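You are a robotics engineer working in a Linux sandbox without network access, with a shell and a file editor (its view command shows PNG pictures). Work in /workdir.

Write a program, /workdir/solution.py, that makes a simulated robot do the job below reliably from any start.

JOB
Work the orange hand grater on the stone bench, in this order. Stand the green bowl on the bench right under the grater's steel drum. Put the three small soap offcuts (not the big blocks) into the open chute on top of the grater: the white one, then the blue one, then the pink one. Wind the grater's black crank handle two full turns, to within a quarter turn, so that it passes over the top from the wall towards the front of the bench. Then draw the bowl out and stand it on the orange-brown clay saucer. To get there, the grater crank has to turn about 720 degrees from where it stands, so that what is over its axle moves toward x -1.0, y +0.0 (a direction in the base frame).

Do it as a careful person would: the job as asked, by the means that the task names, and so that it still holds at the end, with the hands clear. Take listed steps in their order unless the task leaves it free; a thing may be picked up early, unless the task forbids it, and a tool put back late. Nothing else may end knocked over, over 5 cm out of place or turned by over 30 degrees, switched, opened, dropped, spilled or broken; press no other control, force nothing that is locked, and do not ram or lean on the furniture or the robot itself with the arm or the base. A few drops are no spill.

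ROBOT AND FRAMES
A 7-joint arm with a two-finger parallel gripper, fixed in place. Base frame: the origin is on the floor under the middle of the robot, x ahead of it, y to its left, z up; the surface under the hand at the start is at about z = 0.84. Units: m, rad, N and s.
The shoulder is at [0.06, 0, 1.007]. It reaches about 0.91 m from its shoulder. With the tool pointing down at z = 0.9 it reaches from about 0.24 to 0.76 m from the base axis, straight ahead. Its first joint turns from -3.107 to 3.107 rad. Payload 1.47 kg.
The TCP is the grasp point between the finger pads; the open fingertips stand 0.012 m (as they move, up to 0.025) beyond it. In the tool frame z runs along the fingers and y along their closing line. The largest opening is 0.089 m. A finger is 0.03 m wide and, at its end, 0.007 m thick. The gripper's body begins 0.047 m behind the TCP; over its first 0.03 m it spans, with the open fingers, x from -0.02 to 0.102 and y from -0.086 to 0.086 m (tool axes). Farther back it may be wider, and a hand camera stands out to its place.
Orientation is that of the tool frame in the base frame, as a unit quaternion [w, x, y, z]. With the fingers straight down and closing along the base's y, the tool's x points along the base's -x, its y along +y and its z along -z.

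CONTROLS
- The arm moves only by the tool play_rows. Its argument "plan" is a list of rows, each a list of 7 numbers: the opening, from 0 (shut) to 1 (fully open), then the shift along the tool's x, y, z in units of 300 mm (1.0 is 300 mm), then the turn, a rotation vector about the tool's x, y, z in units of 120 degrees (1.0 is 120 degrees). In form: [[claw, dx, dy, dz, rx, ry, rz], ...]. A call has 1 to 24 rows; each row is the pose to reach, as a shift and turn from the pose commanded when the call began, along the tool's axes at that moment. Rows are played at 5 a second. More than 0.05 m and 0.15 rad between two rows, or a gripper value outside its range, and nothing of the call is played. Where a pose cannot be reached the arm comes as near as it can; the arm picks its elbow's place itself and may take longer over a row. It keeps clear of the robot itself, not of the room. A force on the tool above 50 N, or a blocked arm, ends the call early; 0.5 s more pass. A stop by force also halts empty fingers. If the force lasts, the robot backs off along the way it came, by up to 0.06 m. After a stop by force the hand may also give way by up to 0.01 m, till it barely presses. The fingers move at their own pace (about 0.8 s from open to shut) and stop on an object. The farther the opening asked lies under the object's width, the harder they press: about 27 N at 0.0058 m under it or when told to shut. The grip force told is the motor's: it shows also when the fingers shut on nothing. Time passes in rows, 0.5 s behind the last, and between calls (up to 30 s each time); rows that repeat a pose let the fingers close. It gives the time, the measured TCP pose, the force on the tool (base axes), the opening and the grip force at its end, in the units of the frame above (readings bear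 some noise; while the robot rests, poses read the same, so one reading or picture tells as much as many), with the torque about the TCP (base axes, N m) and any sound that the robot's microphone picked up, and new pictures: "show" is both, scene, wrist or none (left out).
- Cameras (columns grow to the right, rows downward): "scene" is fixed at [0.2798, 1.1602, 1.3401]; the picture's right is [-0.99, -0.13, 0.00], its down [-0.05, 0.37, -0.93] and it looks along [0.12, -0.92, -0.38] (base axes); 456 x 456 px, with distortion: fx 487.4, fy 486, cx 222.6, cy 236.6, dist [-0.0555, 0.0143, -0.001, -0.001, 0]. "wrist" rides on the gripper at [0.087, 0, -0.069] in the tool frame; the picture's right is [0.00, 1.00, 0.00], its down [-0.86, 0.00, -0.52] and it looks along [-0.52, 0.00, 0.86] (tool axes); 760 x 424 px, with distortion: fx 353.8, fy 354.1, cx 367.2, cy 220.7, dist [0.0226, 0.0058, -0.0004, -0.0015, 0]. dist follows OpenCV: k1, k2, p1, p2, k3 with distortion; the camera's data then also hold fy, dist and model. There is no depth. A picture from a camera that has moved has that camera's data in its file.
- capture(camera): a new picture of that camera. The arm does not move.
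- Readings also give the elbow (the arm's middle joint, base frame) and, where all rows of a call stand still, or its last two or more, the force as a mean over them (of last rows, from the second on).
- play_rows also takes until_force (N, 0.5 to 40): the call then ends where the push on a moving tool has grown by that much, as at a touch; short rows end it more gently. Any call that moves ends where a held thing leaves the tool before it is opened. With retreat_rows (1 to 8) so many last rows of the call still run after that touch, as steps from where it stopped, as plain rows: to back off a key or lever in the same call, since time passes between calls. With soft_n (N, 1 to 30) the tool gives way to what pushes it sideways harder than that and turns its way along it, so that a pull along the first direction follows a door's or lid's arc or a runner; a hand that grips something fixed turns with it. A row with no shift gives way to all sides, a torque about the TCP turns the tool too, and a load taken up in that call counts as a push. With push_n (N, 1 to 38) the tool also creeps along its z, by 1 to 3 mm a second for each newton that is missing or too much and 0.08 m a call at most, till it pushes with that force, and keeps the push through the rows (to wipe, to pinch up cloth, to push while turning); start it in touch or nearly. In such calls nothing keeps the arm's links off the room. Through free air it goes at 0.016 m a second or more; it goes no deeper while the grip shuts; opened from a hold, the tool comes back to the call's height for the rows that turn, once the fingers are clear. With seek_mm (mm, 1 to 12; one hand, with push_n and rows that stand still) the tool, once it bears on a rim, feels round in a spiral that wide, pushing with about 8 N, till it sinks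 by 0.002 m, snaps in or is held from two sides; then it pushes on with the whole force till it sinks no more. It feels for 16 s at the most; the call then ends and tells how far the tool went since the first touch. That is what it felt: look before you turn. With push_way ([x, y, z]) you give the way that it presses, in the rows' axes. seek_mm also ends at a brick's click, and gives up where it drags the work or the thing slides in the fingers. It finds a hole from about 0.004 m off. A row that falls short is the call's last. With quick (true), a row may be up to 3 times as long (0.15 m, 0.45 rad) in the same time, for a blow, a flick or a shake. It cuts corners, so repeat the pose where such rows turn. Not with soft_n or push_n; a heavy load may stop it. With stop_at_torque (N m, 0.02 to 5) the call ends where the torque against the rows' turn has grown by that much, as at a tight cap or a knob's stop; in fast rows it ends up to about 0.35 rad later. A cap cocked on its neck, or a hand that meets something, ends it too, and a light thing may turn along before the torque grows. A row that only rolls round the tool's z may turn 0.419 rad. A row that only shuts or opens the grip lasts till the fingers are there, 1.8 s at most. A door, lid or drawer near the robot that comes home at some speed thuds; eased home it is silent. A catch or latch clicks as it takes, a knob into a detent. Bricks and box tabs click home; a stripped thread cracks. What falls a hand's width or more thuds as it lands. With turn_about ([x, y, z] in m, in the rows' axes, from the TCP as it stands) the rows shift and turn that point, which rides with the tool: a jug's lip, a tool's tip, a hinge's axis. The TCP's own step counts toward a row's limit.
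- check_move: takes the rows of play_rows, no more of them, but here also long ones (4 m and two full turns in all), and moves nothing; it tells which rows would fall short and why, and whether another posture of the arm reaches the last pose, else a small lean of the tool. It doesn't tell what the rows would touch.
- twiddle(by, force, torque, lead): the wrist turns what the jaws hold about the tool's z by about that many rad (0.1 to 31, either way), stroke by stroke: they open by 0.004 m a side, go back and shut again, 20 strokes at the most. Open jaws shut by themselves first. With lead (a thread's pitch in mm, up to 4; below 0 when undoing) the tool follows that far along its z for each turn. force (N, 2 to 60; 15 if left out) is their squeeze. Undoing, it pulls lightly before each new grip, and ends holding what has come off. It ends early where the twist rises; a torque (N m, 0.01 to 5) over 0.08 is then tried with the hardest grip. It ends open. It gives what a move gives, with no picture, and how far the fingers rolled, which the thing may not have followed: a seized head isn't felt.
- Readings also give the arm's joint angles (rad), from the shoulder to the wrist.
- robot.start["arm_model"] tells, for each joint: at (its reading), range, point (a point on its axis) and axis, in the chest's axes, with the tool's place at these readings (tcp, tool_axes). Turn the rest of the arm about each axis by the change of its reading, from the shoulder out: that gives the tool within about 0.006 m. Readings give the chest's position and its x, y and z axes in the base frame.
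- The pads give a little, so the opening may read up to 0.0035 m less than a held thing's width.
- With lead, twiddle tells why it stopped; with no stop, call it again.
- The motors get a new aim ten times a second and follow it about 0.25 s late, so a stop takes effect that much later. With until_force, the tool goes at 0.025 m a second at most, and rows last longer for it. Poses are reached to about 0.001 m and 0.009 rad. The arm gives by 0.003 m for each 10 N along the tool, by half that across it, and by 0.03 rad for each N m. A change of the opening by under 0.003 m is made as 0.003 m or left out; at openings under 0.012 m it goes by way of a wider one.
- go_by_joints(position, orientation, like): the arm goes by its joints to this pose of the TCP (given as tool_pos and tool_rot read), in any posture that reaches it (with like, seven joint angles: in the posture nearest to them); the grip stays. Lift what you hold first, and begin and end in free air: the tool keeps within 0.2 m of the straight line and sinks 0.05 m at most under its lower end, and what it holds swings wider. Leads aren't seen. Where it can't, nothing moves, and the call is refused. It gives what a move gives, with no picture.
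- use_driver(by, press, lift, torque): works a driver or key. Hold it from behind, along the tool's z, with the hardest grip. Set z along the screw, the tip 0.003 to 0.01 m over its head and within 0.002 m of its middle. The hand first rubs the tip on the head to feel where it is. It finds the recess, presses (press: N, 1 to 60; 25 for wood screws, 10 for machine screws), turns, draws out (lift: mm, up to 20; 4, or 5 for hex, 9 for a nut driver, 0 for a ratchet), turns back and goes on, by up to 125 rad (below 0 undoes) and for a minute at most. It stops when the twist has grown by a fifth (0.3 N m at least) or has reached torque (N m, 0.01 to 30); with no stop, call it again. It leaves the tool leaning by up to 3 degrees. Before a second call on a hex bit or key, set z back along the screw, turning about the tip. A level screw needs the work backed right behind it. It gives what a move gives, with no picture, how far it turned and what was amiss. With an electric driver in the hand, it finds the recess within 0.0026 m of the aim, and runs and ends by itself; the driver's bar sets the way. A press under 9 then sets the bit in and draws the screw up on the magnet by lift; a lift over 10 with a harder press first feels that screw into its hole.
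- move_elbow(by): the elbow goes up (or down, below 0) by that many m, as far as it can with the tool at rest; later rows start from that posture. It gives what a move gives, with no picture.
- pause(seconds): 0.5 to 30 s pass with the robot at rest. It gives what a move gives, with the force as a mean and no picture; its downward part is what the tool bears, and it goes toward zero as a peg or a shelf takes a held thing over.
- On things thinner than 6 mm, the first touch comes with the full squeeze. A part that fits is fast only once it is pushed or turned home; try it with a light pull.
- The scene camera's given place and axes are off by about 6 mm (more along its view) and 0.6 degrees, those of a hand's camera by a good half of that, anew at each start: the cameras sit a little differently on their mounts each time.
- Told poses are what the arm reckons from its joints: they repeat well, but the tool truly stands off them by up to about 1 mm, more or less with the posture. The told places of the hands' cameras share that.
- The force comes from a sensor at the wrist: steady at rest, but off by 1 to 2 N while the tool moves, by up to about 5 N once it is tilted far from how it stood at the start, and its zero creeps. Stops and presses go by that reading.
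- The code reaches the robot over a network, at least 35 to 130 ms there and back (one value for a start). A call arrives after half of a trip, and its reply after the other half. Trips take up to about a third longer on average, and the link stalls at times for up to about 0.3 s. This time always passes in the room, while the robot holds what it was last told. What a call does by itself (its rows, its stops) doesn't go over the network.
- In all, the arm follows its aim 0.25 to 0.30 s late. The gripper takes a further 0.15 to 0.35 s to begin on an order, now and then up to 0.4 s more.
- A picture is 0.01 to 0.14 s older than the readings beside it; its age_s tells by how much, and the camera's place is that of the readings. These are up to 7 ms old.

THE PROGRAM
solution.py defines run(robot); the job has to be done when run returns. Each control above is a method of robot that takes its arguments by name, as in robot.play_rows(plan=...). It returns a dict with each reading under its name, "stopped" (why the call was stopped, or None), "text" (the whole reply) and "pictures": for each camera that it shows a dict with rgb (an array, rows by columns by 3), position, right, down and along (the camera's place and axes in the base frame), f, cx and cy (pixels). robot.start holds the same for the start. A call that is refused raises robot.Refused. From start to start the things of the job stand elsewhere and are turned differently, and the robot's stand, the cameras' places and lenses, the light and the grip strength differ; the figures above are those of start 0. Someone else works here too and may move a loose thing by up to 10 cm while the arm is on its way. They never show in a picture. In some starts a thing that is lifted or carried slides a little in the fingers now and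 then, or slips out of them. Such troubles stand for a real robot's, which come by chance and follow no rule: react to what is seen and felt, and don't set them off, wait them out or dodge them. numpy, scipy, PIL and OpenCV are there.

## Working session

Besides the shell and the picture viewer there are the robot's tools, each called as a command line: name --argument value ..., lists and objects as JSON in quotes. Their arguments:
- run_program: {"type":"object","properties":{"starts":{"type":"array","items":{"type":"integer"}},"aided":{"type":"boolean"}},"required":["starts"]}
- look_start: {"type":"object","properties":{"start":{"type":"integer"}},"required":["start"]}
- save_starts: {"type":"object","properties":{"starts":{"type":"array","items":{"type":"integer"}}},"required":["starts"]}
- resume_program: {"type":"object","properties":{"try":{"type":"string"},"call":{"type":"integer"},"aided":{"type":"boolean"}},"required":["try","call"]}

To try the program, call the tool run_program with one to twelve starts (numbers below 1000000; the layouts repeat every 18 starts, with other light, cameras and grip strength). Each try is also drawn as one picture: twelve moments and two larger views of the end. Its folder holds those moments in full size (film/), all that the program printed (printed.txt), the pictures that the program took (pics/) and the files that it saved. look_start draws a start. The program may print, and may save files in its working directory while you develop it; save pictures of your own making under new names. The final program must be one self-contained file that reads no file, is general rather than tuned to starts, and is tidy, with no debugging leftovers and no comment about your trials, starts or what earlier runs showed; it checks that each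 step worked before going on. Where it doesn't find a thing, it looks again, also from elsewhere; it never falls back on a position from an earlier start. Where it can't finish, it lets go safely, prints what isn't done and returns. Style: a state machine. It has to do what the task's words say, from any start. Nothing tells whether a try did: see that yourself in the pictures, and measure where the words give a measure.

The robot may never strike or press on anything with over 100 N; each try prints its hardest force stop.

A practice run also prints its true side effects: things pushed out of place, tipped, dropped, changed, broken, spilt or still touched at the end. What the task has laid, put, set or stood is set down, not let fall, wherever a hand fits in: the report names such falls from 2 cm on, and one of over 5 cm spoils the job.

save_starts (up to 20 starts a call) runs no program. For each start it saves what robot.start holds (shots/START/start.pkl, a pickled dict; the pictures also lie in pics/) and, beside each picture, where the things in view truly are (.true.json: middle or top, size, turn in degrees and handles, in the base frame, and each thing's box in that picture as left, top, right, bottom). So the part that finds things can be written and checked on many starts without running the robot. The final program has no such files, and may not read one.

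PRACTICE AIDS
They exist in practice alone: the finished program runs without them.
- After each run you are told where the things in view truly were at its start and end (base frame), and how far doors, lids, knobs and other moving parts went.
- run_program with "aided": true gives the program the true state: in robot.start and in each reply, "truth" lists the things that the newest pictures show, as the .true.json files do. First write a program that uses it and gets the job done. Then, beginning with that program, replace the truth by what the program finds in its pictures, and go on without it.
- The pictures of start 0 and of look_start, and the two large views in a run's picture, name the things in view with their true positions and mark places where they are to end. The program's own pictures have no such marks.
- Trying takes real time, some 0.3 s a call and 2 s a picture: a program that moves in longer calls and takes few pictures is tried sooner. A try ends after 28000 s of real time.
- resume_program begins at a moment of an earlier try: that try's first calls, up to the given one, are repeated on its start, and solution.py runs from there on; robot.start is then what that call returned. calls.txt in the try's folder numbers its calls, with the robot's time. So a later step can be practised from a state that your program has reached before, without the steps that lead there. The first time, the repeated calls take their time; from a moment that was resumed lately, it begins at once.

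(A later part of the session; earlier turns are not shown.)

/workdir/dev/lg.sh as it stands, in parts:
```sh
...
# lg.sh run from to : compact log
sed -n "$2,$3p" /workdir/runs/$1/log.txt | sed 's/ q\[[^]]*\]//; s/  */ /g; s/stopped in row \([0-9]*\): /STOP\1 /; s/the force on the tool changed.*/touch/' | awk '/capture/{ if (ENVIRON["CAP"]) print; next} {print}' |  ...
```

```bash
cd /workdir; for s in 4055 4028 3021 4056 2007 4007; do echo "$s: $(grep -c '== survey' runs/033_start$s/log.txt) surveys; $(grep 'grater err' runs/033_start$s/log.txt | tail -1)"; for n in white pink blue bowl saucer; do echo "   $n: $(grep "see $n" runs/033_start$s/log.txt | sed 's/.* s\([01]\.[0-9]*\) h[0-9.]* *\(err \)\?/\1\//' | tr '\n' ' ' | cut -c1-230)"; done; done; grep -n "^== [a-z_]*$\|!!\|== pick\|== shift" runs/033_start2007/log.txt | grep -v "choose\|travel\|rest" | cut -c1-90 | tr '\n' ';'
```

```text
4055: 5 surveys;    grater err [-0.338 -0.703 -0.4  ] -0.19 0.6875
   white: 0.98/3.7 0.92/3.7 0.99/2.7 1.00/3.0 1.00/1.5 0.96/2.3 0.94/0.9 0.99/0.9 0.98/0.9 0.93/2.7 0.77/1.3 1.00/1.6 0.98/1.7 0.92/1.5 0.68/1.5 
   pink: 0.97/3.5 1.00/1.6 1.00/2.4 1.00/0.9 1.00/0.9 0.76/9.1 1.00/1.4 1.00/1.7 1.00/1.7 1.00/1.6 1.00/0.7 1.00/0.9 1.00/1.0 1.00/0.6 1.00/0.8 1.00/0.4 1.00/0.6 
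   blue: 0.84/3.0 1.00/4.3 1.00/2.9 1.00/2.9 0.78/5.6 1.00/2.9 0.89/3.4 0.88/3.4 0.83/3.2 1.00/2.7 1.00/0.9 
   bowl: 1.00/4.0 1.00/3.3 1.00/3.3 0.99/1.5 0.98/2.7 0.80/0.9 0.79/1.1 0.79/1.2 0.92/0.6 0.98/3.8 0.96/3.1 
   saucer: 1.00/5.0 1.00/6.3 1.00/2.3 1.00/5.8 1.00/5.5 1.00/5.4 1.00/6.2 1.00/6.5 0.98/6.2 1.00/5.9 1.00/5.7 1.00/5.8 1.00/5.9 1.00/5.7 
4028: 2 surveys;    grater err [-1.161 -1.472 -0.586] -0.12 0.6796875
   white: 0.80/3.4 0.99/3.5 1.00/2.9 1.00/2.3 0.82/3.7 1.00/2.6 0.94/1.5 1.00/3.1 1.00/0.5 
   pink: 1.00/4.8 0.77/3.3 1.00/3.0 1.00/4.4 1.00/2.8 1.00/2.3 1.00/4.9 1.00/3.5 1.00/2.5 1.00/1.5 1.00/2.0 1.00/1.4 
   blue: 0.71/4.3 1.00/2.9 1.00/2.6 1.00/2.8 0.70/2.8 1.00/2.5 1.00/2.1 1.00/1.4 
   bowl: 1.00/3.7 1.00/3.4 0.99/0.4 1.00/1.9 0.90/1.5 0.99/0.9 0.99/1.3 
   saucer: 1.00/3.9 1.00/4.9 1.00/2.3 0.84/4.5 0.84/6.1 0.84/4.5 0.83/4.4 0.84/4.2 
3021: 3 surveys;    grater err [-1.137  0.159  0.405] -0.1 0.6953125
   white: 0.82/3.4 0.88/2.5 1.00/2.8 1.00/0.7 0.92/1.1 0.95/1.6 0.92/0.9 1.00/1.7 1.00/0.4 
   pink: 0.98/1.8 1.00/1.6 1.00/1.9 1.00/0.9 1.00/0.8 1.00/0.9 0.97/1.7 1.00/1.5 1.00/0.6 0.97/1.4 1.00/1.3 1.00/0.9 1.00/1.0 1.00/1.5 1.00/1.0 0.99/1.6 1.00/0.7 1.00/1.1 
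   blue: 0.79/1.9 1.00/1.8 1.00/1.2 1.00/0.7 1.00/0.9 1.00/1.6 1.00/0.6 1.00/1.1 1.00/0.8 1.00/0.4 1.00/0.5 1.00/0.2 1.00/0.9 1.00/0.6 
   bowl: 1.00/2.0 0.84/2.2 1.00/0.9 1.00/1.0 1.00/1.8 1.00/1.0 0.99/1.2 0.99/1.6 0.91/1.9 1.00/1.2 0.99/1.9 
   saucer: 1.00/2.7 0.81/2.5 1.00/2.5 1.00/2.6 1.00/2.9 1.00/2.8 1.00/2.4 0.92/3.1 1.00/2.4 1.00/2.1 1.00/2.8 1.00/2.5 0.96/2.7 
4056: 2 surveys;    grater err [-0.09   0.723  0.096] 0.25 0.62109375
   white: 0.70/2.0 0.82/2.3 0.85/3.3 0.83/2.8 1.00/0.8 1.00/2.7 0.84/1.8 0.94/1.1 0.79/1.7 1.00/0.4 0.99/1.6 0.75/3.3 0.77/1.5 
   pink: 0.78/2.6 0.80/0.7 1.00/1.0 0.92/0.6 0.96/0.7 
   blue: 1.00/2.1 1.00/0.5 0.69/1.4 0.80/1.4 1.00/0.7 0.99/0.5 1.00/0.4 1.00/0.4 0.75/0.7 
   bowl: 1.00/1.9 0.85/2.5 1.00/0.8 0.99/1.3 0.99/1.2 0.77/1.3 0.92/1.9 0.99/1.4 0.99/0.6 
   saucer: 1.00/3.9 0.90/4.3 1.00/2.1 0.88/3.0 0.89/2.8 0.87/3.2 0.86/3.2 0.89/3.0 0.88/3.2 0.80/3.1 
2007: 3 surveys;    grater err [-0.899 -0.135 -0.323] -0.1 0.75
   white: 0.74/3.7 1.00/1.7 1.00/1.5 0.82/1.8 1.00/1.9 1.00/1.5 0.74/2.0 0.99/1.2 1.00/1.0 1.00/0.9 1.00/1.1 1.00/0.8 0.80/2.4 0.68/1.7 1.00/1.4 1.00/1.4 1.00/1.4 0.99/1.0 1.00/0.8 1.00/0.8 1.00/1.2 1.00/1.2 1.00/1.0 1.00/1.0 1.00/1.2 1.00/
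   pink: 0.75/3.2 0.89/0.7 0.96/0.7 0.74/0.3 0.97/0.7 0.89/0.9 0.70/2.4 0.69/1.2 0.94/1.5 0.97/1.7 0.96/2.2 0.96/2.1 0.95/2.1 0.95/2.7 0.95/2.8 0.95/1.6 0.77/3.2 0.96/2.1 0.95/1.9 0.92/1.1 1.00/1.2 
   blue: 1.00/1.5 0.76/1.3 1.00/1.8 1.00/1.8 0.76/1.1 0.70/1.3 1.00/1.7 1.00/0.7 
   bowl: 0.90/3.8 0.90/2.9 0.90/1.8 1.00/3.3 0.90/3.0 0.90/1.9 1.00/0.9 0.99/0.6 1.00/0.9 0.82/3.2 0.91/0.8 0.99/1.5 0.99/0.3 
   saucer: 0.96/5.6 0.95/5.7 0.97/3.1 0.94/5.5 0.97/3.2 0.69/2.1 0.80/3.0 
4007: 2 surveys;    grater err [1.569 0.514 0.777] 0.1 0.71875
   white: 0.88/3.3 1.00/3.4 0.86/2.6 0.70/4.5 1.00/3.6 1.00/3.4 1.00/4.0 1.00/2.7 
   pink: 1.00/3.2 1.00/4.6 1.00/1.9 0.99/2.5 1.00/1.3 0.84/1.5 1.00/1.7 0.77/1.5 1.00/2.4 1.00/2.1 1.00/2.2 1.00/2.0 
   blue: 1.00/3.5 1.00/3.1 1.00/2.7 1.00/2.4 1.00/2.0 1.00/2.9 1.00/2.7 1.00/1.5 
   bowl: 1.00/3.5 1.00/3.0 1.00/2.8 0.99/1.8 0.99/2.1 0.94/3.2 0.99/2.2 0.99/1.2 
   saucer: 1.00/6.7 0.84/5.9 1.00/2.5 1.00/6.0 1.00/6.1 1.00/6.1 1.00/6.1 1.00/5.6 1.00/6.1 
1:== find_grater;8:== inspect_grater;17:== read_crank;25:== survey;26:== survey;48:== make_room;53:== shift_offcut pink offcut;54:== pick pink offcut;68:== survey;100:== put_aside;105:== set_down;111:== place_bowl;112:== pick_bowl;113:== pick bowl;137:== set_down;146:== feed;147:== pick white offcut;165:!! pick OutOfReach("the hand doesn't fit round the white offcut");166:== make_room;169:== shift_offcut white offcut;170:== pick white offcut;186:== put_aside;191:== set_down;201:== shift_offcut pink offcut;202:== pick pink offcut;219:== put_aside;224:== set_down;230:== place_bowl;231:== feed;232:== pick white offcut;251:!! pick OutOfReach("the hand doesn't fit round the white offcut");252:== make_room;255:== shift_offcut white offcut;256:== pick white offcut;272:== put_aside;277:== set_down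;287:== place_bowl;288:== feed;289:== pick white offcut;308:!! pick OutOfReach("the hand doesn't fit round the white offcut");309:== make_room;312:== shift_offcut white offcut;313:== pick white offcut;331:== put_aside;336:== set_down;346:== place_bowl;347:== feed;348:== pick white offcut;368:!! pick OutOfReach("the hand doesn't fit round the white offcut");369:== make_room;372:== shift_offcut white offcut;373:== pick white offcut;390:== put_aside;395:== set_down;405:== place_bowl;406:== feed;407:== pick white offcut;443:== settle;456:== feed;457:== pick blue offcut;485:== settle;498:== feed;499:== pick pink offcut;513:!! pick Trouble("stopped in row 12: the force on the tool changed by as much as was as;514:!! feed Trouble("stopped in row 12: the force on the tool changed by as much as was as;515:== get_clear;517:== feed;518:== pick pink offcut;544:== settle;550:== check_bowl;559:== wind;563:== look_at_crank;568:== read_crank;655:== wind;659:== look_at_crank;665:== read_crank;667:== serve;668:== pick_bowl;669:== pick bowl;688:== find_saucer_with_bowl_in_hand;690:== find_saucer;695:== set_down;701:== check_saucer;705:== find_saucer;707:== withdraw;
```

```bash
cd /workdir && wc -l src/*.py && cat dev/lg.sh && W=200 dev/lg.sh 033_start2007 140 410 | cut -c1-220 | head -220
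```

```text
  214 src/1_geometry.py
  248 src/2_planning.py
  105 src/3_arm.py
  413 src/4_vision.py
  373 src/5_hands.py
  383 src/6_job.py
 1736 total
#!/bin/bash
# lg.sh run from to : compact log
sed -n "$2,$3p" /workdir/runs/$1/log.txt | sed 's/ q\[[^]]*\]//; s/  */ /g; s/stopped in row \([0-9]*\): /STOP\1 /; s/the force on the tool changed.*/touch/' | awk '/capture/{ if (ENVIRON["CAP"]) print; next} {print}' | cut -c1-${W:-170}
#65 t143 n2 [ -0.104 -0.001 0.063 90. 0. -19. ] w0.0269 F[1.2 0. 0. ] 
#66 t145 n4 [ -0.114 -0. 0.092 90. 0. -19. ] w0.0269 F[ 1.3 -0.3 0. ] 
#67 t146 n2 [ -0.133 -0. 0.146 90. -0. -19. ] w0.0269 F[0.9 0.1 0. ] 
== bowl_is_placed 0.01
 see bowl [-0.031 0. 0. ] yaw 45 s0.99 h0.0595 err 0.6
== feed
== pick white offcut
== rest
 see bowl [-0.031 0.001 0. ] yaw 46 s1.00 h0.0595 err 0.9
== choose
== rest 0
== rest 1
== rest -1
== rest 0
#70 t167 n17 [-0.214 0.207 0.127 30. 41. -0. ] w0.0269 F[ 1.4 -0.3 -0.6] 
#71 t169 n2 [-0.214 0.208 0.127 30. 41. 0. ] w0.0888 F[ 1.7 -0.3 -0.7] 
 see white offcut [-0.16 0.239 0. ] yaw -37 s1.00 h0.016 err 1.0
== choose
== rest 0
== rest 1
== rest -1
== rest 0
!! pick OutOfReach("the hand doesn't fit round the white offcut")
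== make_room
== choose
== rest 0
== shift_offcut white offcut
== pick white offcut
== rest
 see white offcut [-0.16 0.239 0. ] yaw -37 s1.00 h0.016 err 0.9
== choose
 visit [-0.161 0.238 0.028 53. 12. 0. ] open 0.074 door [-0.161 0.238 0.053] 20.9s
#74 t218 n2 [-0.214 0.208 0.127 30. 41. 0. ] w0.0739 F[ 1.5 -0.5 -0.7] 
== travel
#75 t220 n8 [-0.173 0.223 0.115 53. 12. -0. ] w0.0739 F[ 0.9 0. -0.4] 
 see white offcut [-0.16 0.239 0. ] yaw -37 s1.00 h0.016 err 1.1
 see pink offcut [-0.169 0.103 0. ] yaw 18 s0.70 h0.022 err 2.4
#77 t222 n2 [-0.168 0.231 0.072 54. 12. 0. ] w0.0739 F[0.9 0.5 0.2] 
#78 t225 n12 [-0.161 0.237 0.027 53. 12. -0. ] w0.0739 F[0.9 0.3 0. ] 6.0 
#79 t227 n2 [-0.161 0.237 0.028 53. 12. -0. ] w0.0501 F[0.8 0.3 0. ] 
#80 t228 n3 [-0.161 0.239 0.053 53. 12. -0. ] w0.0501 F[ 0.5 0.3 -0.9] 
== put_aside
== choose
 visit [-0.211 0.219 0.028 53. 12. 0. ] open 0.074 door [-0.211 0.219 0.053] 0.1s
== travel
#81 t230 n3 [-0.211 0.219 0.053 53. 12. 0. ] w0.0501 F[ 0.6 0.2 -0.6] 
== set_down
#82 t231 n3 [-0.211 0.219 0.042 53. 12. -0. ] w0.0501 F[ 0.7 0.5 -0.4] 6.0 
#83 t234 n14 [-0.211 0.219 0.028 53. 12. -0. ] w0.0501 F[0.6 0.6 0.1] 3.0 STOP11 touch
#84 t235 n2 [-0.21 0.219 0.028 53. 12. -0. ] w0.0739 F[ 0.5 0.4 -0.2] 
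#85 t237 n4 [-0.214 0.214 0.057 53. 12. -0. ] w0.0739 F[ 0.6 0.5 -0.4] 
#86 t238 n2 [-0.223 0.203 0.115 53. 12. -0. ] w0.0739 F[ 0.7 0.4 -0.3] 
== choose
 visit [ -0.354 -0.069 0.027 113. 0. 0. ] open 0.058 door [-0.354 -0.069 0.052] 0.5s
== choose
== rest 0
== shift_offcut pink offcut
== pick pink offcut
== rest
 see pink offcut [-0.17 0.102 0. ] yaw 16 s0.69 h0.022 err 1.2
 see white offcut [-0.209 0.219 0. ] yaw -37 s1.00 h0.016 err 0.8
== choose
 visit [-0.171 0.101 0.03 18. 12. 0. ] open 0.058 door [-0.171 0.101 0.055] 2.5s
#88 t254 n2 [-0.223 0.203 0.116 53. 12. -0. ] w0.0580 F[0.9 0.5 0. ] 
== travel
#89 t255 n5 [-0.189 0.096 0.118 18. 12. 0. ] w0.0580 F[1.2 0.4 0.1] 
 see pink offcut [-0.169 0.1 0. ] yaw 17 s0.94 h0.022 err 1.5
 see white offcut [-0.208 0.218 0. ] yaw -38 s0.80 h0.016 err 2.4
#91 t258 n2 [-0.18 0.096 0.073 17. 12. 0. ] w0.0580 F[1.1 0.5 0. ] 
#92 t260 n12 [-0.171 0.1 0.029 17. 12. 0. ] w0.0580 F[0.9 0.2 0.6] 6.0 
#93 t262 n2 [-0.171 0.1 0.029 17. 12. 0. ] w0.0339 F[0.8 0.1 0.8] 
#94 t263 n3 [-0.171 0.1 0.055 17. 12. 0. ] w0.0339 F[ 1. 0.3 -0.2] 
== put_aside
== choose
 visit [-0.212 0.059 0.03 17. 12. 0. ] open 0.058 door [-0.212 0.059 0.055] 0.1s
== travel
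#95 t265 n3 [-0.212 0.06 0.054 17. 12. 0. ] w0.0339 F[ 0.9 0.3 -0.2] 
== set_down
#96 t266 n2 [-0.212 0.06 0.045 17. 12. 0. ] w0.0339 F[ 0.6 0.4 -0.1] 6.0 
#97 t268 n14 [-0.211 0.059 0.029 17. 12. -0. ] w0.0339 F[0.9 0.2 0.8] 3.0 STOP10 touch
#98 t270 n2 [-0.211 0.059 0.029 17. 12. -0. ] w0.0580 F[ 1. -0.1 0.3] 
#99 t272 n4 [-0.217 0.058 0.059 17. 12. -0. ] w0.0580 F[0.9 0.1 0.1] 
#100 t272 n2 [-0.23 0.054 0.118 17. 12. -0. ] w0.0580 F[ 0.7 0. -0.1] 
== place_bowl
== feed
== pick white offcut
== rest
 see pink offcut [-0.21 0.06 0. ] yaw 17 s0.97 h0.022 err 1.7
 see white offcut [-0.209 0.219 0. ] yaw -40 s0.68 h0.016 err 1.7
== choose
== rest 0
== rest 1
== rest -1
== rest 0
#102 t287 n6 [-0.262 0.188 0.126 30. 41. -0. ] w0.0580 F[ 1.4 -0.3 -0.4] 
#103 t289 n2 [-0.263 0.188 0.126 30. 41. -0. ] w0.0888 F[ 1.4 -0.4 -0.2] 
 see white offcut [-0.209 0.22 0. ] yaw -37 s1.00 h0.016 err 1.4
== choose
== rest 0
== rest 1
== rest -1
== rest 0
!! pick OutOfReach("the hand doesn't fit round the white offcut")
== make_room
== choose
== rest 0
== shift_offcut white offcut
== pick white offcut
== rest
 see saucer [-0.282 0.455 0. ] yaw 42 s0.69 h0.012 err 2.1
 see white offcut [-0.209 0.22 0. ] yaw -37 s1.00 h0.016 err 1.4
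== choose
 visit [-0.21 0.219 0.028 53. 12. 0. ] open 0.074 door [-0.21 0.219 0.053] 21.8s
#106 t339 n2 [-0.263 0.188 0.126 30. 41. -0. ] w0.0739 F[ 1.3 -0.6 -0.5] 
== travel
#107 t342 n8 [-0.221 0.204 0.115 53. 12. 0. ] w0.0739 F[ 0.7 -0.1 -0.1] 
 see white offcut [-0.209 0.22 0. ] yaw -37 s1.00 h0.016 err 1.4
#109 t344 n2 [-0.215 0.211 0.072 53. 12. 0. ] w0.0739 F[ 0.7 0.1 -0.2] 
#110 t346 n12 [-0.21 0.219 0.028 53. 12. 0. ] w0.0739 F[ 0.2 -0.3 0. ] 6.0 
#111 t349 n2 [-0.21 0.219 0.028 53. 12. 0. ] w0.0501 F[0.5 0. 0.1] 
#112 t350 n3 [-0.209 0.218 0.053 53. 12. -1. ] w0.0501 F[ 0.5 -0.1 -0.4] 
== put_aside
== choose
 visit [-0.171 0.179 0.028 53. 12. 0. ] open 0.074 door [-0.171 0.179 0.053] 0.1s
== travel
#113 t351 n3 [-0.171 0.18 0.052 53. 12. 0. ] w0.0501 F[ 0.3 0.1 -0.1] 
== set_down
#114 t352 n2 [-0.171 0.179 0.043 53. 12. 0. ] w0.0501 F[ 0.5 -0.1 0. ] 6.0 
#115 t355 n14 [-0.171 0.178 0.028 53. 12. 0. ] w0.0501 F[ 0.4 -0.4 0.8] 3.0 STOP11 touch
#116 t357 n2 [-0.172 0.178 0.028 53. 12. 0. ] w0.0739 F[ 0.5 -0.1 0.4] 
#117 t358 n3 [-0.175 0.174 0.057 53. 12. -0. ] w0.0739 F[ 0.3 -0.4 0.2] 
#118 t359 n2 [-0.182 0.164 0.116 53. 12. -0. ] w0.0739 F[0.6 0.1 0.2] 
== choose
 visit [ -0.354 -0.069 0.027 113. 0. 0. ] open 0.058 door [-0.354 -0.069 0.052] 0.5s
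== choose
 visit [-0.206 0.061 0.03 17. 0. 0. ] open 0.058 door [-0.206 0.061 0.055] 0.1s
== place_bowl
== feed
== pick white offcut
== rest
 see pink offcut [-0.21 0.061 0. ] yaw 17 s0.96 h0.022 err 2.2
 see white offcut [-0.17 0.179 0. ] yaw -36 s0.99 h0.016 err 1.0
== choose
== rest 0
== rest 1
== rest -1
== rest 0
#120 t375 n8 [-0.223 0.149 0.126 30. 41. 0. ] w0.0739 F[ 1.6 -0.4 -0.3] 
#121 t376 n2 [-0.223 0.149 0.126 30. 41. 0. ] w0.0888 F[ 1.6 -0.5 -0.3] 
 see white offcut [-0.17 0.179 0. ] yaw -36 s1.00 h0.016 err 0.8
== choose
== rest 0
== rest 1
== rest -1
== rest 0
!! pick OutOfReach("the hand doesn't fit round the white offcut")
== make_room
== choose
== rest 0
== shift_offcut white offcut
== pick white offcut
== rest
 see white offcut [-0.17 0.179 0. ] yaw -36 s1.00 h0.016 err 0.8
== choose
 visit [ -0.173 0.181 0.031 144. -20. 0. ] open 0.058 door [-0.173 0.181 0.056] 23.2s
#124 t429 n2 [-0.223 0.149 0.126 30. 41. 0. ] w0.0580 F[ 1.9 -0.6 -0.2] 
== travel
#125 t434 n20 [ -0.254 0.149 0.134 125. -9. 0. ] w0.0580 F[ 0.8 -0.9 0.6] 
#126 t437 n8 [ -0.197 0.199 0.115 143. -20. 0. ] w0.0580 F[ 0.8 -1. 1. ] 
 see white offcut [-0.17 0.179 0. ] yaw -37 s1.00 h0.016 err 1.2
 see bowl [-0.034 0.001 0. ] yaw 46 s0.82 h0.0595 err 3.2
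 see pink offcut [-0.211 0.062 0. ] yaw 18 s0.96 h0.022 err 2.1
#128 t440 n2 [ -0.186 0.19 0.073 143. -20. 0. ] w0.0580 F[ 0.7 -0.9 1. ] 
#129 t443 n12 [ -0.172 0.18 0.03 144. -20. -0. ] w0.0580 F[ 0.9 -0.6 1. ] 6.0 
#130 t445 n2 [ -0.172 0.18 0.03 144. -20. -0. ] w0.0339 F[ 0.8 -0.5 1.1] 
#131 t446 n3 [ -0.172 0.18 0.056 143. -20. 0. ] w0.0339 F[ 1.2 -1.1 0.8] 
== put_aside
== choose
 visit [ -0.213 0.221 0.031 158. -20. 0. ] open 0.058 door [-0.213 0.221 0.056] 0.4s
== travel
#132 t448 n3 [ -0.213 0.222 0.056 158. -20. 0. ] w0.0339 F[ 1.2 -0.9 0.6] 
== set_down
#133 t449 n3 [ -0.213 0.221 0.046 159. -20. 0. ] w0.0339 F[ 0.9 -0.8 0.6] 6.0 
#134 t451 n14 [ -0.212 0.221 0.031 158. -20. -0. ] w0.0339 F[ 0.8 -0.8 1. ] 3.0 STOP10 touch
#135 t453 n2 [ -0.212 0.221 0.031 158. -20. -0. ] w0.0580 F[ 0.8 -0.9 0.7] 
#136 t455 n3 [ -0.221 0.224 0.058 158. -20. -0. ] w0.0580 F[ 0.8 -1.1 0.9] 
#137 t456 n2 [ -0.241 0.232 0.116 158. -20. -0. ] w0.0580 F[ 0.7 -0.9 1.4] 
== choose
 visit [ -0.354 -0.069 0.027 113. 0. 0. ] open 0.058 door [-0.354 -0.069 0.052] 0.5s
== choose
 visit [-0.207 0.063 0.03 27. 0. 0. ] open 0.064 door [-0.207 0.063 0.055] 1.1s
== place_bowl
== feed
== pick white offcut
== rest
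 see pink offcut [-0.211 0.062 0. ] yaw 18 s0.95 h0.022 err 2.1
 see white offcut [-0.21 0.22 0. ] yaw -22 s1.00 h0.016 err 1.2
== choose
== rest 0
== rest 1
== rest -1
== rest 0
#139 t475 n20 [-0.258 0.2 0.124 60. 27. -0. ] w0.0580 F[ 0.6 -0.2 -0.2] 
#140 t477 n6 [-0.263 0.19 0.128 30. 41. -0. ] w0.0580 F[ 1.4 -0.5 0.1] 
#141 t478 n2 [-0.263 0.19 0.128 30. 41. -0. ] w0.0888 F[ 1.5 -0.8 0.2] 
 see white offcut [-0.21 0.221 0. ] yaw -21 s1.00 h0.016 err 1.0
== choose
== rest 0
== rest 1
== rest -1
== rest 0
!! pick OutOfReach("the hand doesn't fit round the white offcut")
== make_room
== choose
== rest 0
== shift_offcut white offcut
== pick white offcut
== rest
 see white offcut [-0.21 0.221 0. ] yaw -21 s1.00 h0.016 err 1.0
== choose
```

```bash
cd /workdir && cat src/5_hands.py
```

```text
# ---------------------------------------------------------------------------- handling

@dataclass(frozen=True)
class Grasp:
    """A way to hold a thing: the tool's `point` lies at `offset` from the thing's foot, in axes
    that turn with the hand's yaw, and the thing is turned by `twist` against that yaw. Closing
    the fingers adds `swing` to the offset."""
    point: tuple
    offset: tuple
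    pitch: float
    lean: float
    width: float
    opening: float
    twist: float = 0.0
    swing: tuple = (0, 0, 0)

    def closed(self):
        return replace(self, offset=tuple(np.add(self.offset, self.swing)), swing=(0, 0, 0))

    def pose(self, foot, yaw):
        return pose_with(self.point, foot + about_z(yaw) @ self.offset, yaw, self.pitch, self.lean)

    def foot(self):
        """The thing's foot in the tool frame."""
        pose = self.pose(np.zeros(3), 0.0)
        return -pose[:3] @ axes(pose)

    def load(self, shape):
        return load_balls(Thing(np.zeros(3), self.twist, shape), self.pose(np.zeros(3), 0.0))


def rim_grasps(grater):
    """(penalty, grasp, yaw) round the bowl's rim; those on the bench's front side are best.
    Fingers that lean more than its wall tilt the bowl a little, but need less headroom."""
    for side, turn, tilt in itertools.product((1, -1), range(-180, 180, 15), rad([4, 9, 14])):
        grasp = Grasp((0, 0, 0.003), (0, side * 0.0705, 0.061), 0.0,
                      -side * (BOWL_WALL_LEAN + tilt), 0.006, 0.027,
                      swing=(0, side * 0.035 * tilt, -0.03 * tilt))
        yield 3e-5 * abs(turn) + 0.08 * tilt, grasp, grater.yaw + side * np.pi / 2 + rad(turn)


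def bar_grasps(bar, grater, depth, for_chute=False, margins=(0.024, 0.012)):
    """(penalty, grasp, yaw) for an offcut, with the fingers' lowest corners at most `depth` under
    its top. Closing squares it up. Upright fingers hold it best, with their whole width; for the
    chute only these will do, across its width and a little ahead of its middle."""
    holds = [(0, 0.004)] if for_chute else \
        [(0, 0), (0, -0.008), (0, 0.008),
         *itertools.product((12, 25, 40, 55, 65, -20, -35), (0, -0.012))]
    for across, (pitch, ahead), slant, margin, back in itertools.product(
            (1,) if for_chute else (1, 0), holds, (0, -9, 9, -18, 18, -32, 32), margins, (0, 1)):
        width, length = 2 * bar.shape.half[across], 2 * bar.shape.half[1 - across]
        if (not across or abs(ahead) > 0.005) and abs(slant) > 20:
            continue
        penalty = 3e-4 * abs(pitch) + 2e-4 * abs(slant) + 0.3 * (0.024 - margin) \
            + 0.004 * (1 - across) + 0.5 * abs(ahead)
        way, pitch, slant = np.copysign(1, pitch), rad(pitch), rad(slant)
        corner = way * (ahead - FINGER_HALF_WIDTH * np.cos(pitch)) + 0.016 * np.sin(pitch)
        grasp = Grasp((-way * FINGER_HALF_WIDTH, 0, fingertip(width)),
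                      (corner, 0, max(0.0025, bar.shape.height - depth)), pitch, 0.0, width,
                      width * np.cos(slant) + 0.8 * length * abs(np.sin(slant)) + margin,
                      0.0 if across else np.pi / 2)
        yaw = bar.yaw - grasp.twist + back * np.pi + slant
        yield penalty + 0.001 * abs(wrap(yaw - grater.yaw)), grasp, yaw


@dataclass(frozen=True)
class Visit:
    """Where the hand takes or leaves a thing. The empty hand comes and goes along its fingers;
    with the thing it passes through the poses of `door`, listed from the inside out."""
    grasp: Grasp
    pose: np.ndarray
    door: list
    tight: bool = False


class Hands:
    """Looks for things, picks them up and sets them down."""

    STAND_OFF = 0.09
    LEAST_GAP = 0.002
    TOUCH = 3.0
    SWIVELS = (0, 1, -1, 0)

    def __init__(self, robot):
        self.arm = Arm(robot)
        self.room = Room(self.arm.kinematics)
        self.eyes = Eyes(robot, self.arm, self.room)
        self.on_bench = list(KINDS)
        self.name = self.shape = self.grasp = None

    # Getting about

    def plan(self, pose, obstacles, opening):
        """The room's route from where the arm is, with whatever it holds."""
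        if self.grasp is None:
            return self.room.route(self.arm.joints, self.arm.pose, pose, opening, obstacles)
        return self.room.route(self.arm.joints, self.arm.pose, pose, self.grasp.width, obstacles,
                               self.grasp.load(self.shape), self.grasp.foot())

    def reach(self, pose):
        """Goes to a pose if there is a clear way; tells whether there was."""
        pose, obstacles = self.room.unwound(pose), self.room.obstacles()
        gap, waypoints, _ = self.plan(pose, obstacles, self.arm.opening)
        here = self.room.hand_room([self.arm.pose], self.arm.width, obstacles)
        if gap < min(self.LEAST_GAP, here - 0.002):
            return False
        if self.grasp is None:
            self.arm.go(*waypoints)
        else:
            self.arm.go(*waypoints, step=0.025, turn=0.1, pivot=self.grasp.foot())
            self.check_hold()
        return True

    def travel(self, pose):
        if not (self.reach(pose) or self.grasp is None and self.rest() and self.reach(pose)):
            raise Trouble("there is no clear way")

    def rest(self, swivel=0):
        """Brings the empty hand up and the arm into an easy posture; tells whether it moved."""
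        pose, joints = self.room.rest(swivel=swivel)
        if np.abs(self.arm.joints - joints).max() < 0.3:
            return False
        if not self.reach(pose) and self.arm.pose[2] < BENCH_Z + 0.3:
            return False
        if np.abs(self.arm.joints - joints).max() > 0.3:
            self.arm.take_posture(pose, joints)
        return True

    def set_opening(self, opening):
        if abs(opening - self.arm.opening) > 0.001:
            self.arm.grip(opening)

    # Looking

    def look_from(self, u, v, h, distance, turn, slant):
        """A hand picture of a point in the grater's frame, or None where the arm can't go."""
        grater = self.room.grater
        pose = viewing_pose(grater.to_base((u, v, h)), distance, grater.yaw + rad(turn), rad(slant))
        try:
            if not self.reach(pose):
                return None
        except Trouble as trouble:
            if str(trouble) != Arm.SHORT:
                raise
        self.set_opening(FULL_OPENING)
        return self.eyes.hand_view()

    def survey(self, names, least=1):
        """Looks over the bench, from more and more places, until these things are found."""
        places = [(-0.24, 0, 0, 0.54, 0, -6), (-0.19, 0.3, 0, 0.42, 25, 12),
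                  (-0.17, -0.27, 0, 0.46, -10, 8), (-0.02, 0, 0, 0.36, 0, 32),
                  (-0.12, 0.15, 0, 0.42, 0, -8), (-0.12, -0.2, 0, 0.42, 0, -8),
                  (0.02, 0.13, 0, 0.36, -25, 32), (0.02, -0.13, 0, 0.36, 25, 32),
                  (0.02, -0.33, 0, 0.36, -15, 36), (-0.28, 0.05, 0, 0.33, 70, 0),
                  (-0.25, -0.3, 0, 0.33, -70, 0), (-0.15, 0.45, 0, 0.4, 45, 10),
                  (0.02, 0, 0, 0.34, 0, 42)]
        things = self.room.things
        self.rest()
        for count, place in enumerate(places, 1):
            if view := self.look_from(*place):
                self.eyes.scan(view, self.on_bench)
            if count >= least and all(name in things and things[name].score > 0.88 - 0.03 * count
                                      for name in names):
                return
        missing = [name for name in names if name not in things]
        self.eyes.tumbled.update(missing)
        if missing:
            raise Trouble(f"the {' and the '.join(missing)} can't be seen")

    def locate(self, name):
        if name not in self.room.things:
            self.survey([name])
        return self.room.things[name]

    def look_closer(self, name):
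        """Measures a thing anew from close by, where the arm can get there."""
        u, v, _ = self.room.grater.to_local(self.room.things[name].origin)
        for slant, turn in itertools.product((10, 30, 50), (0, -30, 30)):
            if view := self.look_from(u, v, 0, 0.24, turn, slant):
                self.eyes.scan(view, [name])
                return

    def sight(self, name):
        """Finds a thing anew from where the hand is; None if it isn't to be seen from here."""
        known = self.room.things.get(name, self.room.grater)
        view = self.eyes.hand_view()
        thing = self.eyes.find(view, name, known.origin[2] - self.room.grater.origin[2]) \
            or self.eyes.confirm_in_bowl(view, name)
        self.room.things.pop(name, None)
        if thing:
            self.room.things[name] = thing
        self.eyes.scan(view, [other for other in self.on_bench if other != name])
        return thing

    # Choosing a grasp

    def doorway(self, pose, grasp, load, obstacles):
        """The best short way out into the open with a load, as poses; or None. The load may
        start out against something."""
        def room(poses):
            return self.room.hand_room(poses, grasp.width, obstacles, load)

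        least, ways = min(0.0, room([pose]) - 0.001), []
        yaws = self.room.grater.yaw, pose[3] + np.pi * (pose[4] < 0)
        for lift, out, yaw in itertools.product((0.025, 0.04), (0, 0.06, 0.12), yaws):
            door = [raised(pose, 0.015), shifted(raised(pose, lift), -out * heading(yaw))]
            gap, open_space = room(between(door[0], door, 0.008)), room(door[1:])
            if gap > least and open_space > 0:
                merit = min(gap, 0.008) + 0.5 * min(open_space, 0.02) - 0.02 * (out + lift)
                ways.append((merit, door))
        return max(ways, key=lambda way: way[0])[1] if ways else None

    def choose(self, foot, shape, options, obstacles):
        """The best of the (penalty, grasp, yaw) that leaves room and is in reach; or None."""
        rated = []
        for penalty, grasp, yaw in options:
            pose = self.room.unwound(grasp.pose(foot, yaw))
            line = between(backed(pose, self.STAND_OFF), [pose], 0.01)
            if self.arm.kinematics.can_reach(line[0]) and self.LEAST_GAP <= (
                    gap := self.room.hand_room(line, grasp.opening, obstacles)):
                rated.append((penalty + self.arm.reluctance(pose) - min(gap, 0.015), grasp, pose))
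        tight = None
        for _, grasp, pose in sorted(rated, key=lambda option: option[0])[:80]:
            door = self.doorway(pose, grasp, grasp.load(shape), obstacles)
            if door is None:
                continue
            way = [backed(pose, self.STAND_OFF), pose, *door]
            way = way if self.grasp is None else way[::-1]
            gap, _, joints = self.plan(way[0], obstacles, grasp.opening)
            if gap < self.LEAST_GAP:
                continue
            gap, _ = self.room.arm_room(joints, between(way[0], way[1:]), obstacles)
            if gap > 0.008:
                return Visit(grasp, pose, door)
            if gap > 0 and tight is None:
                tight = Visit(grasp, pose, door, tight=True)
        return tight

    def choose_grasp(self, name, grasps, extra=(), without=(), swivels=(0,)):
        """A visit that takes a thing, if need be starting from another posture; or None."""
        thing = self.locate(name)
        case = thing.origin, thing.shape, list(grasps(thing)), \
            self.room.obstacles([name, *without], extra)
        visit = self.choose(*case)
        for swivel in swivels:
            if (visit is None or visit.tight) and self.rest(swivel):
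                visit = self.choose(*case)
        return visit

    # Taking and leaving

    def pick(self, name, grasps):
        """Takes a thing by one of `grasps(thing)`, after a last look from close by."""
        self.rest()
        self.eyes.scan(self.eyes.hand_view(), self.on_bench)
        for _ in range(5):
            visit = self.choose_grasp(name, grasps, swivels=self.SWIVELS)
            if visit is None:
                self.look_closer(name)
                visit = self.choose_grasp(name, grasps, swivels=self.SWIVELS)
            if visit is None:
                raise OutOfReach(name)
            thing, grasp = self.room.things[name], visit.grasp
            if grasp.opening < self.arm.opening:
                self.set_opening(grasp.opening)
            self.travel(backed(visit.pose, self.STAND_OFF))
            self.set_opening(grasp.opening)
            seen = self.sight(name)
            if seen is None or seen.shape != thing.shape:
                continue
            turn = 0.0 if seen.shape.is_round else wrap(2 * (seen.yaw - thing.yaw)) / 2
            pose = grasp.pose(seen.origin, visit.pose[3] + turn)
            if seen.distance_to(thing.origin) < 0.012 and abs(turn) < rad(12) and \
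                    self.room.hand_room([pose], grasp.opening, self.room.obstacles([name])) > 0:
                break
        else:
            raise Trouble(f"the {name} isn't where it was seen")

        self.arm.go(backed(pose, 0.045))
        self.arm.go(pose, step=0.004, until_force=2 * self.TOUCH)
        self.arm.grip(0.0)
        del self.room.things[name]
        if abs(self.arm.width - grasp.width) > 0.0035:
            self.arm.grip(grasp.opening)
            raise Trouble(f"the fingers didn't close on the {name} as they should")
        self.name, self.shape, self.grasp = name, seen.shape, grasp.closed()
        self.on_bench.remove(name)
        self.arm.go(*(step + pose - visit.pose for step in visit.door), step=0.012)
        self.check_hold()

    def holds(self):
        return self.grasp is not None and self.arm.width > self.grasp.width - 0.0035

    def check_hold(self):
        if not self.holds():
            raise Trouble(f"the {self.name} slipped out of the fingers")

    def lower(self, pose):
        """Comes down to a pose until something touches; tells how far above it that was."""
        self.arm.move(pose, step=0.002, until_force=self.TOUCH)
        return self.arm.pose[2] - pose[2]

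    def let_go(self, opening):
        self.arm.grip(opening)
        self.name = self.shape = self.grasp = None

    def note_on_bench(self, name):
        self.on_bench = [kind for kind in KINDS if kind == name or kind in self.on_bench]

    def note_lost(self, name):
        """It lies somewhere on the bench, maybe on another face."""
        self.note_on_bench(name)
        self.eyes.tumbled.add(name)

    def visit_for(self, foot, without=()):
        """How to set the held thing down at a place, with as little turning as will do."""
        options = [(2e-5 * abs(turn), self.grasp, self.arm.pose[3] + rad(turn))
                   for turn in range(-180, 180, 15)]
        return self.choose(foot, self.shape, options, self.room.obstacles(without))

    def set_down(self, visit):
        """Sets the held thing down from the outer end of a visit's door, and backs off."""
        name, shape, grasp = self.name, self.shape, self.grasp
        self.arm.go(visit.door[0], step=0.005, until_force=2 * self.TOUCH)
        self.lower(raised(visit.pose, -0.012))
        self.check_hold()
        foot = visit.pose[:3] + axes(visit.pose) @ grasp.foot()
        self.let_go(grasp.opening)
        self.note_on_bench(name)
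        self.room.things[name] = Thing(foot, visit.pose[3] + grasp.twist, shape)
        self.arm.go(backed(self.arm.pose, 0.03), step=0.01)
        self.arm.go(backed(visit.pose, self.STAND_OFF))

    def put_aside(self):
        """Sets the held thing down on a free part of the bench, away from the grater."""
        grater = self.room.grater
        bowl_in_place = Thing(self.room.spot(), 0.0, KINDS["bowl"][1])
        places = grater.to_base([(u, v, 0) for u in np.arange(-0.31, -0.16, 0.02)
                                 for v in np.arange(-0.24, 0.4, 0.02)])
        space = gaps(self.room.obstacles(extra=[bowl_in_place]), places + (0, 0, 0.03)) \
            - self.shape.half[0]
        to_shoulder = np.linalg.norm(places[:, :2] - self.arm.kinematics.shoulder[:2], axis=1)
        to_hand = np.linalg.norm(places[:, :2] - self.arm.pose[:2], axis=1)
        merit = np.minimum(space, 0.075) - 0.5 * np.maximum(0, np.abs(to_shoulder - 0.48) - 0.1) \
            - 0.05 * to_hand + 0.3 * np.minimum(to_hand, 0.05)
        for foot in places[np.argsort(-merit)][:40:4]:
            if visit := self.visit_for(foot):
                self.travel(visit.door[-1])
                self.set_down(visit)
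                return
        raise Trouble(f"there is no free place for the {self.name}")

    def get_clear(self):
        """After a trouble: sets down what is held and draws the hand back."""
        if self.grasp is not None:
            self.arm.grip(0.0)
            if self.holds():
                self.arm.move(raised(self.arm.pose, 0.012), step=0.004, until_force=self.TOUCH)
                self.put_aside()
                return
            self.note_lost(self.name)
            self.let_go(self.grasp.opening)
        if self.arm.opening < self.arm.width - 0.002:
            self.arm.grip(self.arm.width + 0.012)
        obstacles = self.room.obstacles()
        ways = [backed(self.arm.pose, 0.08), raised(self.arm.pose, 0.08)]
        if self.room.grater is not None:
            ways.append(shifted(raised(self.arm.pose, 0.03), -0.08 * heading(self.room.grater.yaw)))
        way = max(ways, key=lambda pose: min(0.005, self.room.hand_room(
            between(self.arm.pose, [pose], 0.01)[1:], self.arm.width, obstacles)))
        self.arm.move(way, step=0.005, until_force=4 * self.TOUCH)
```

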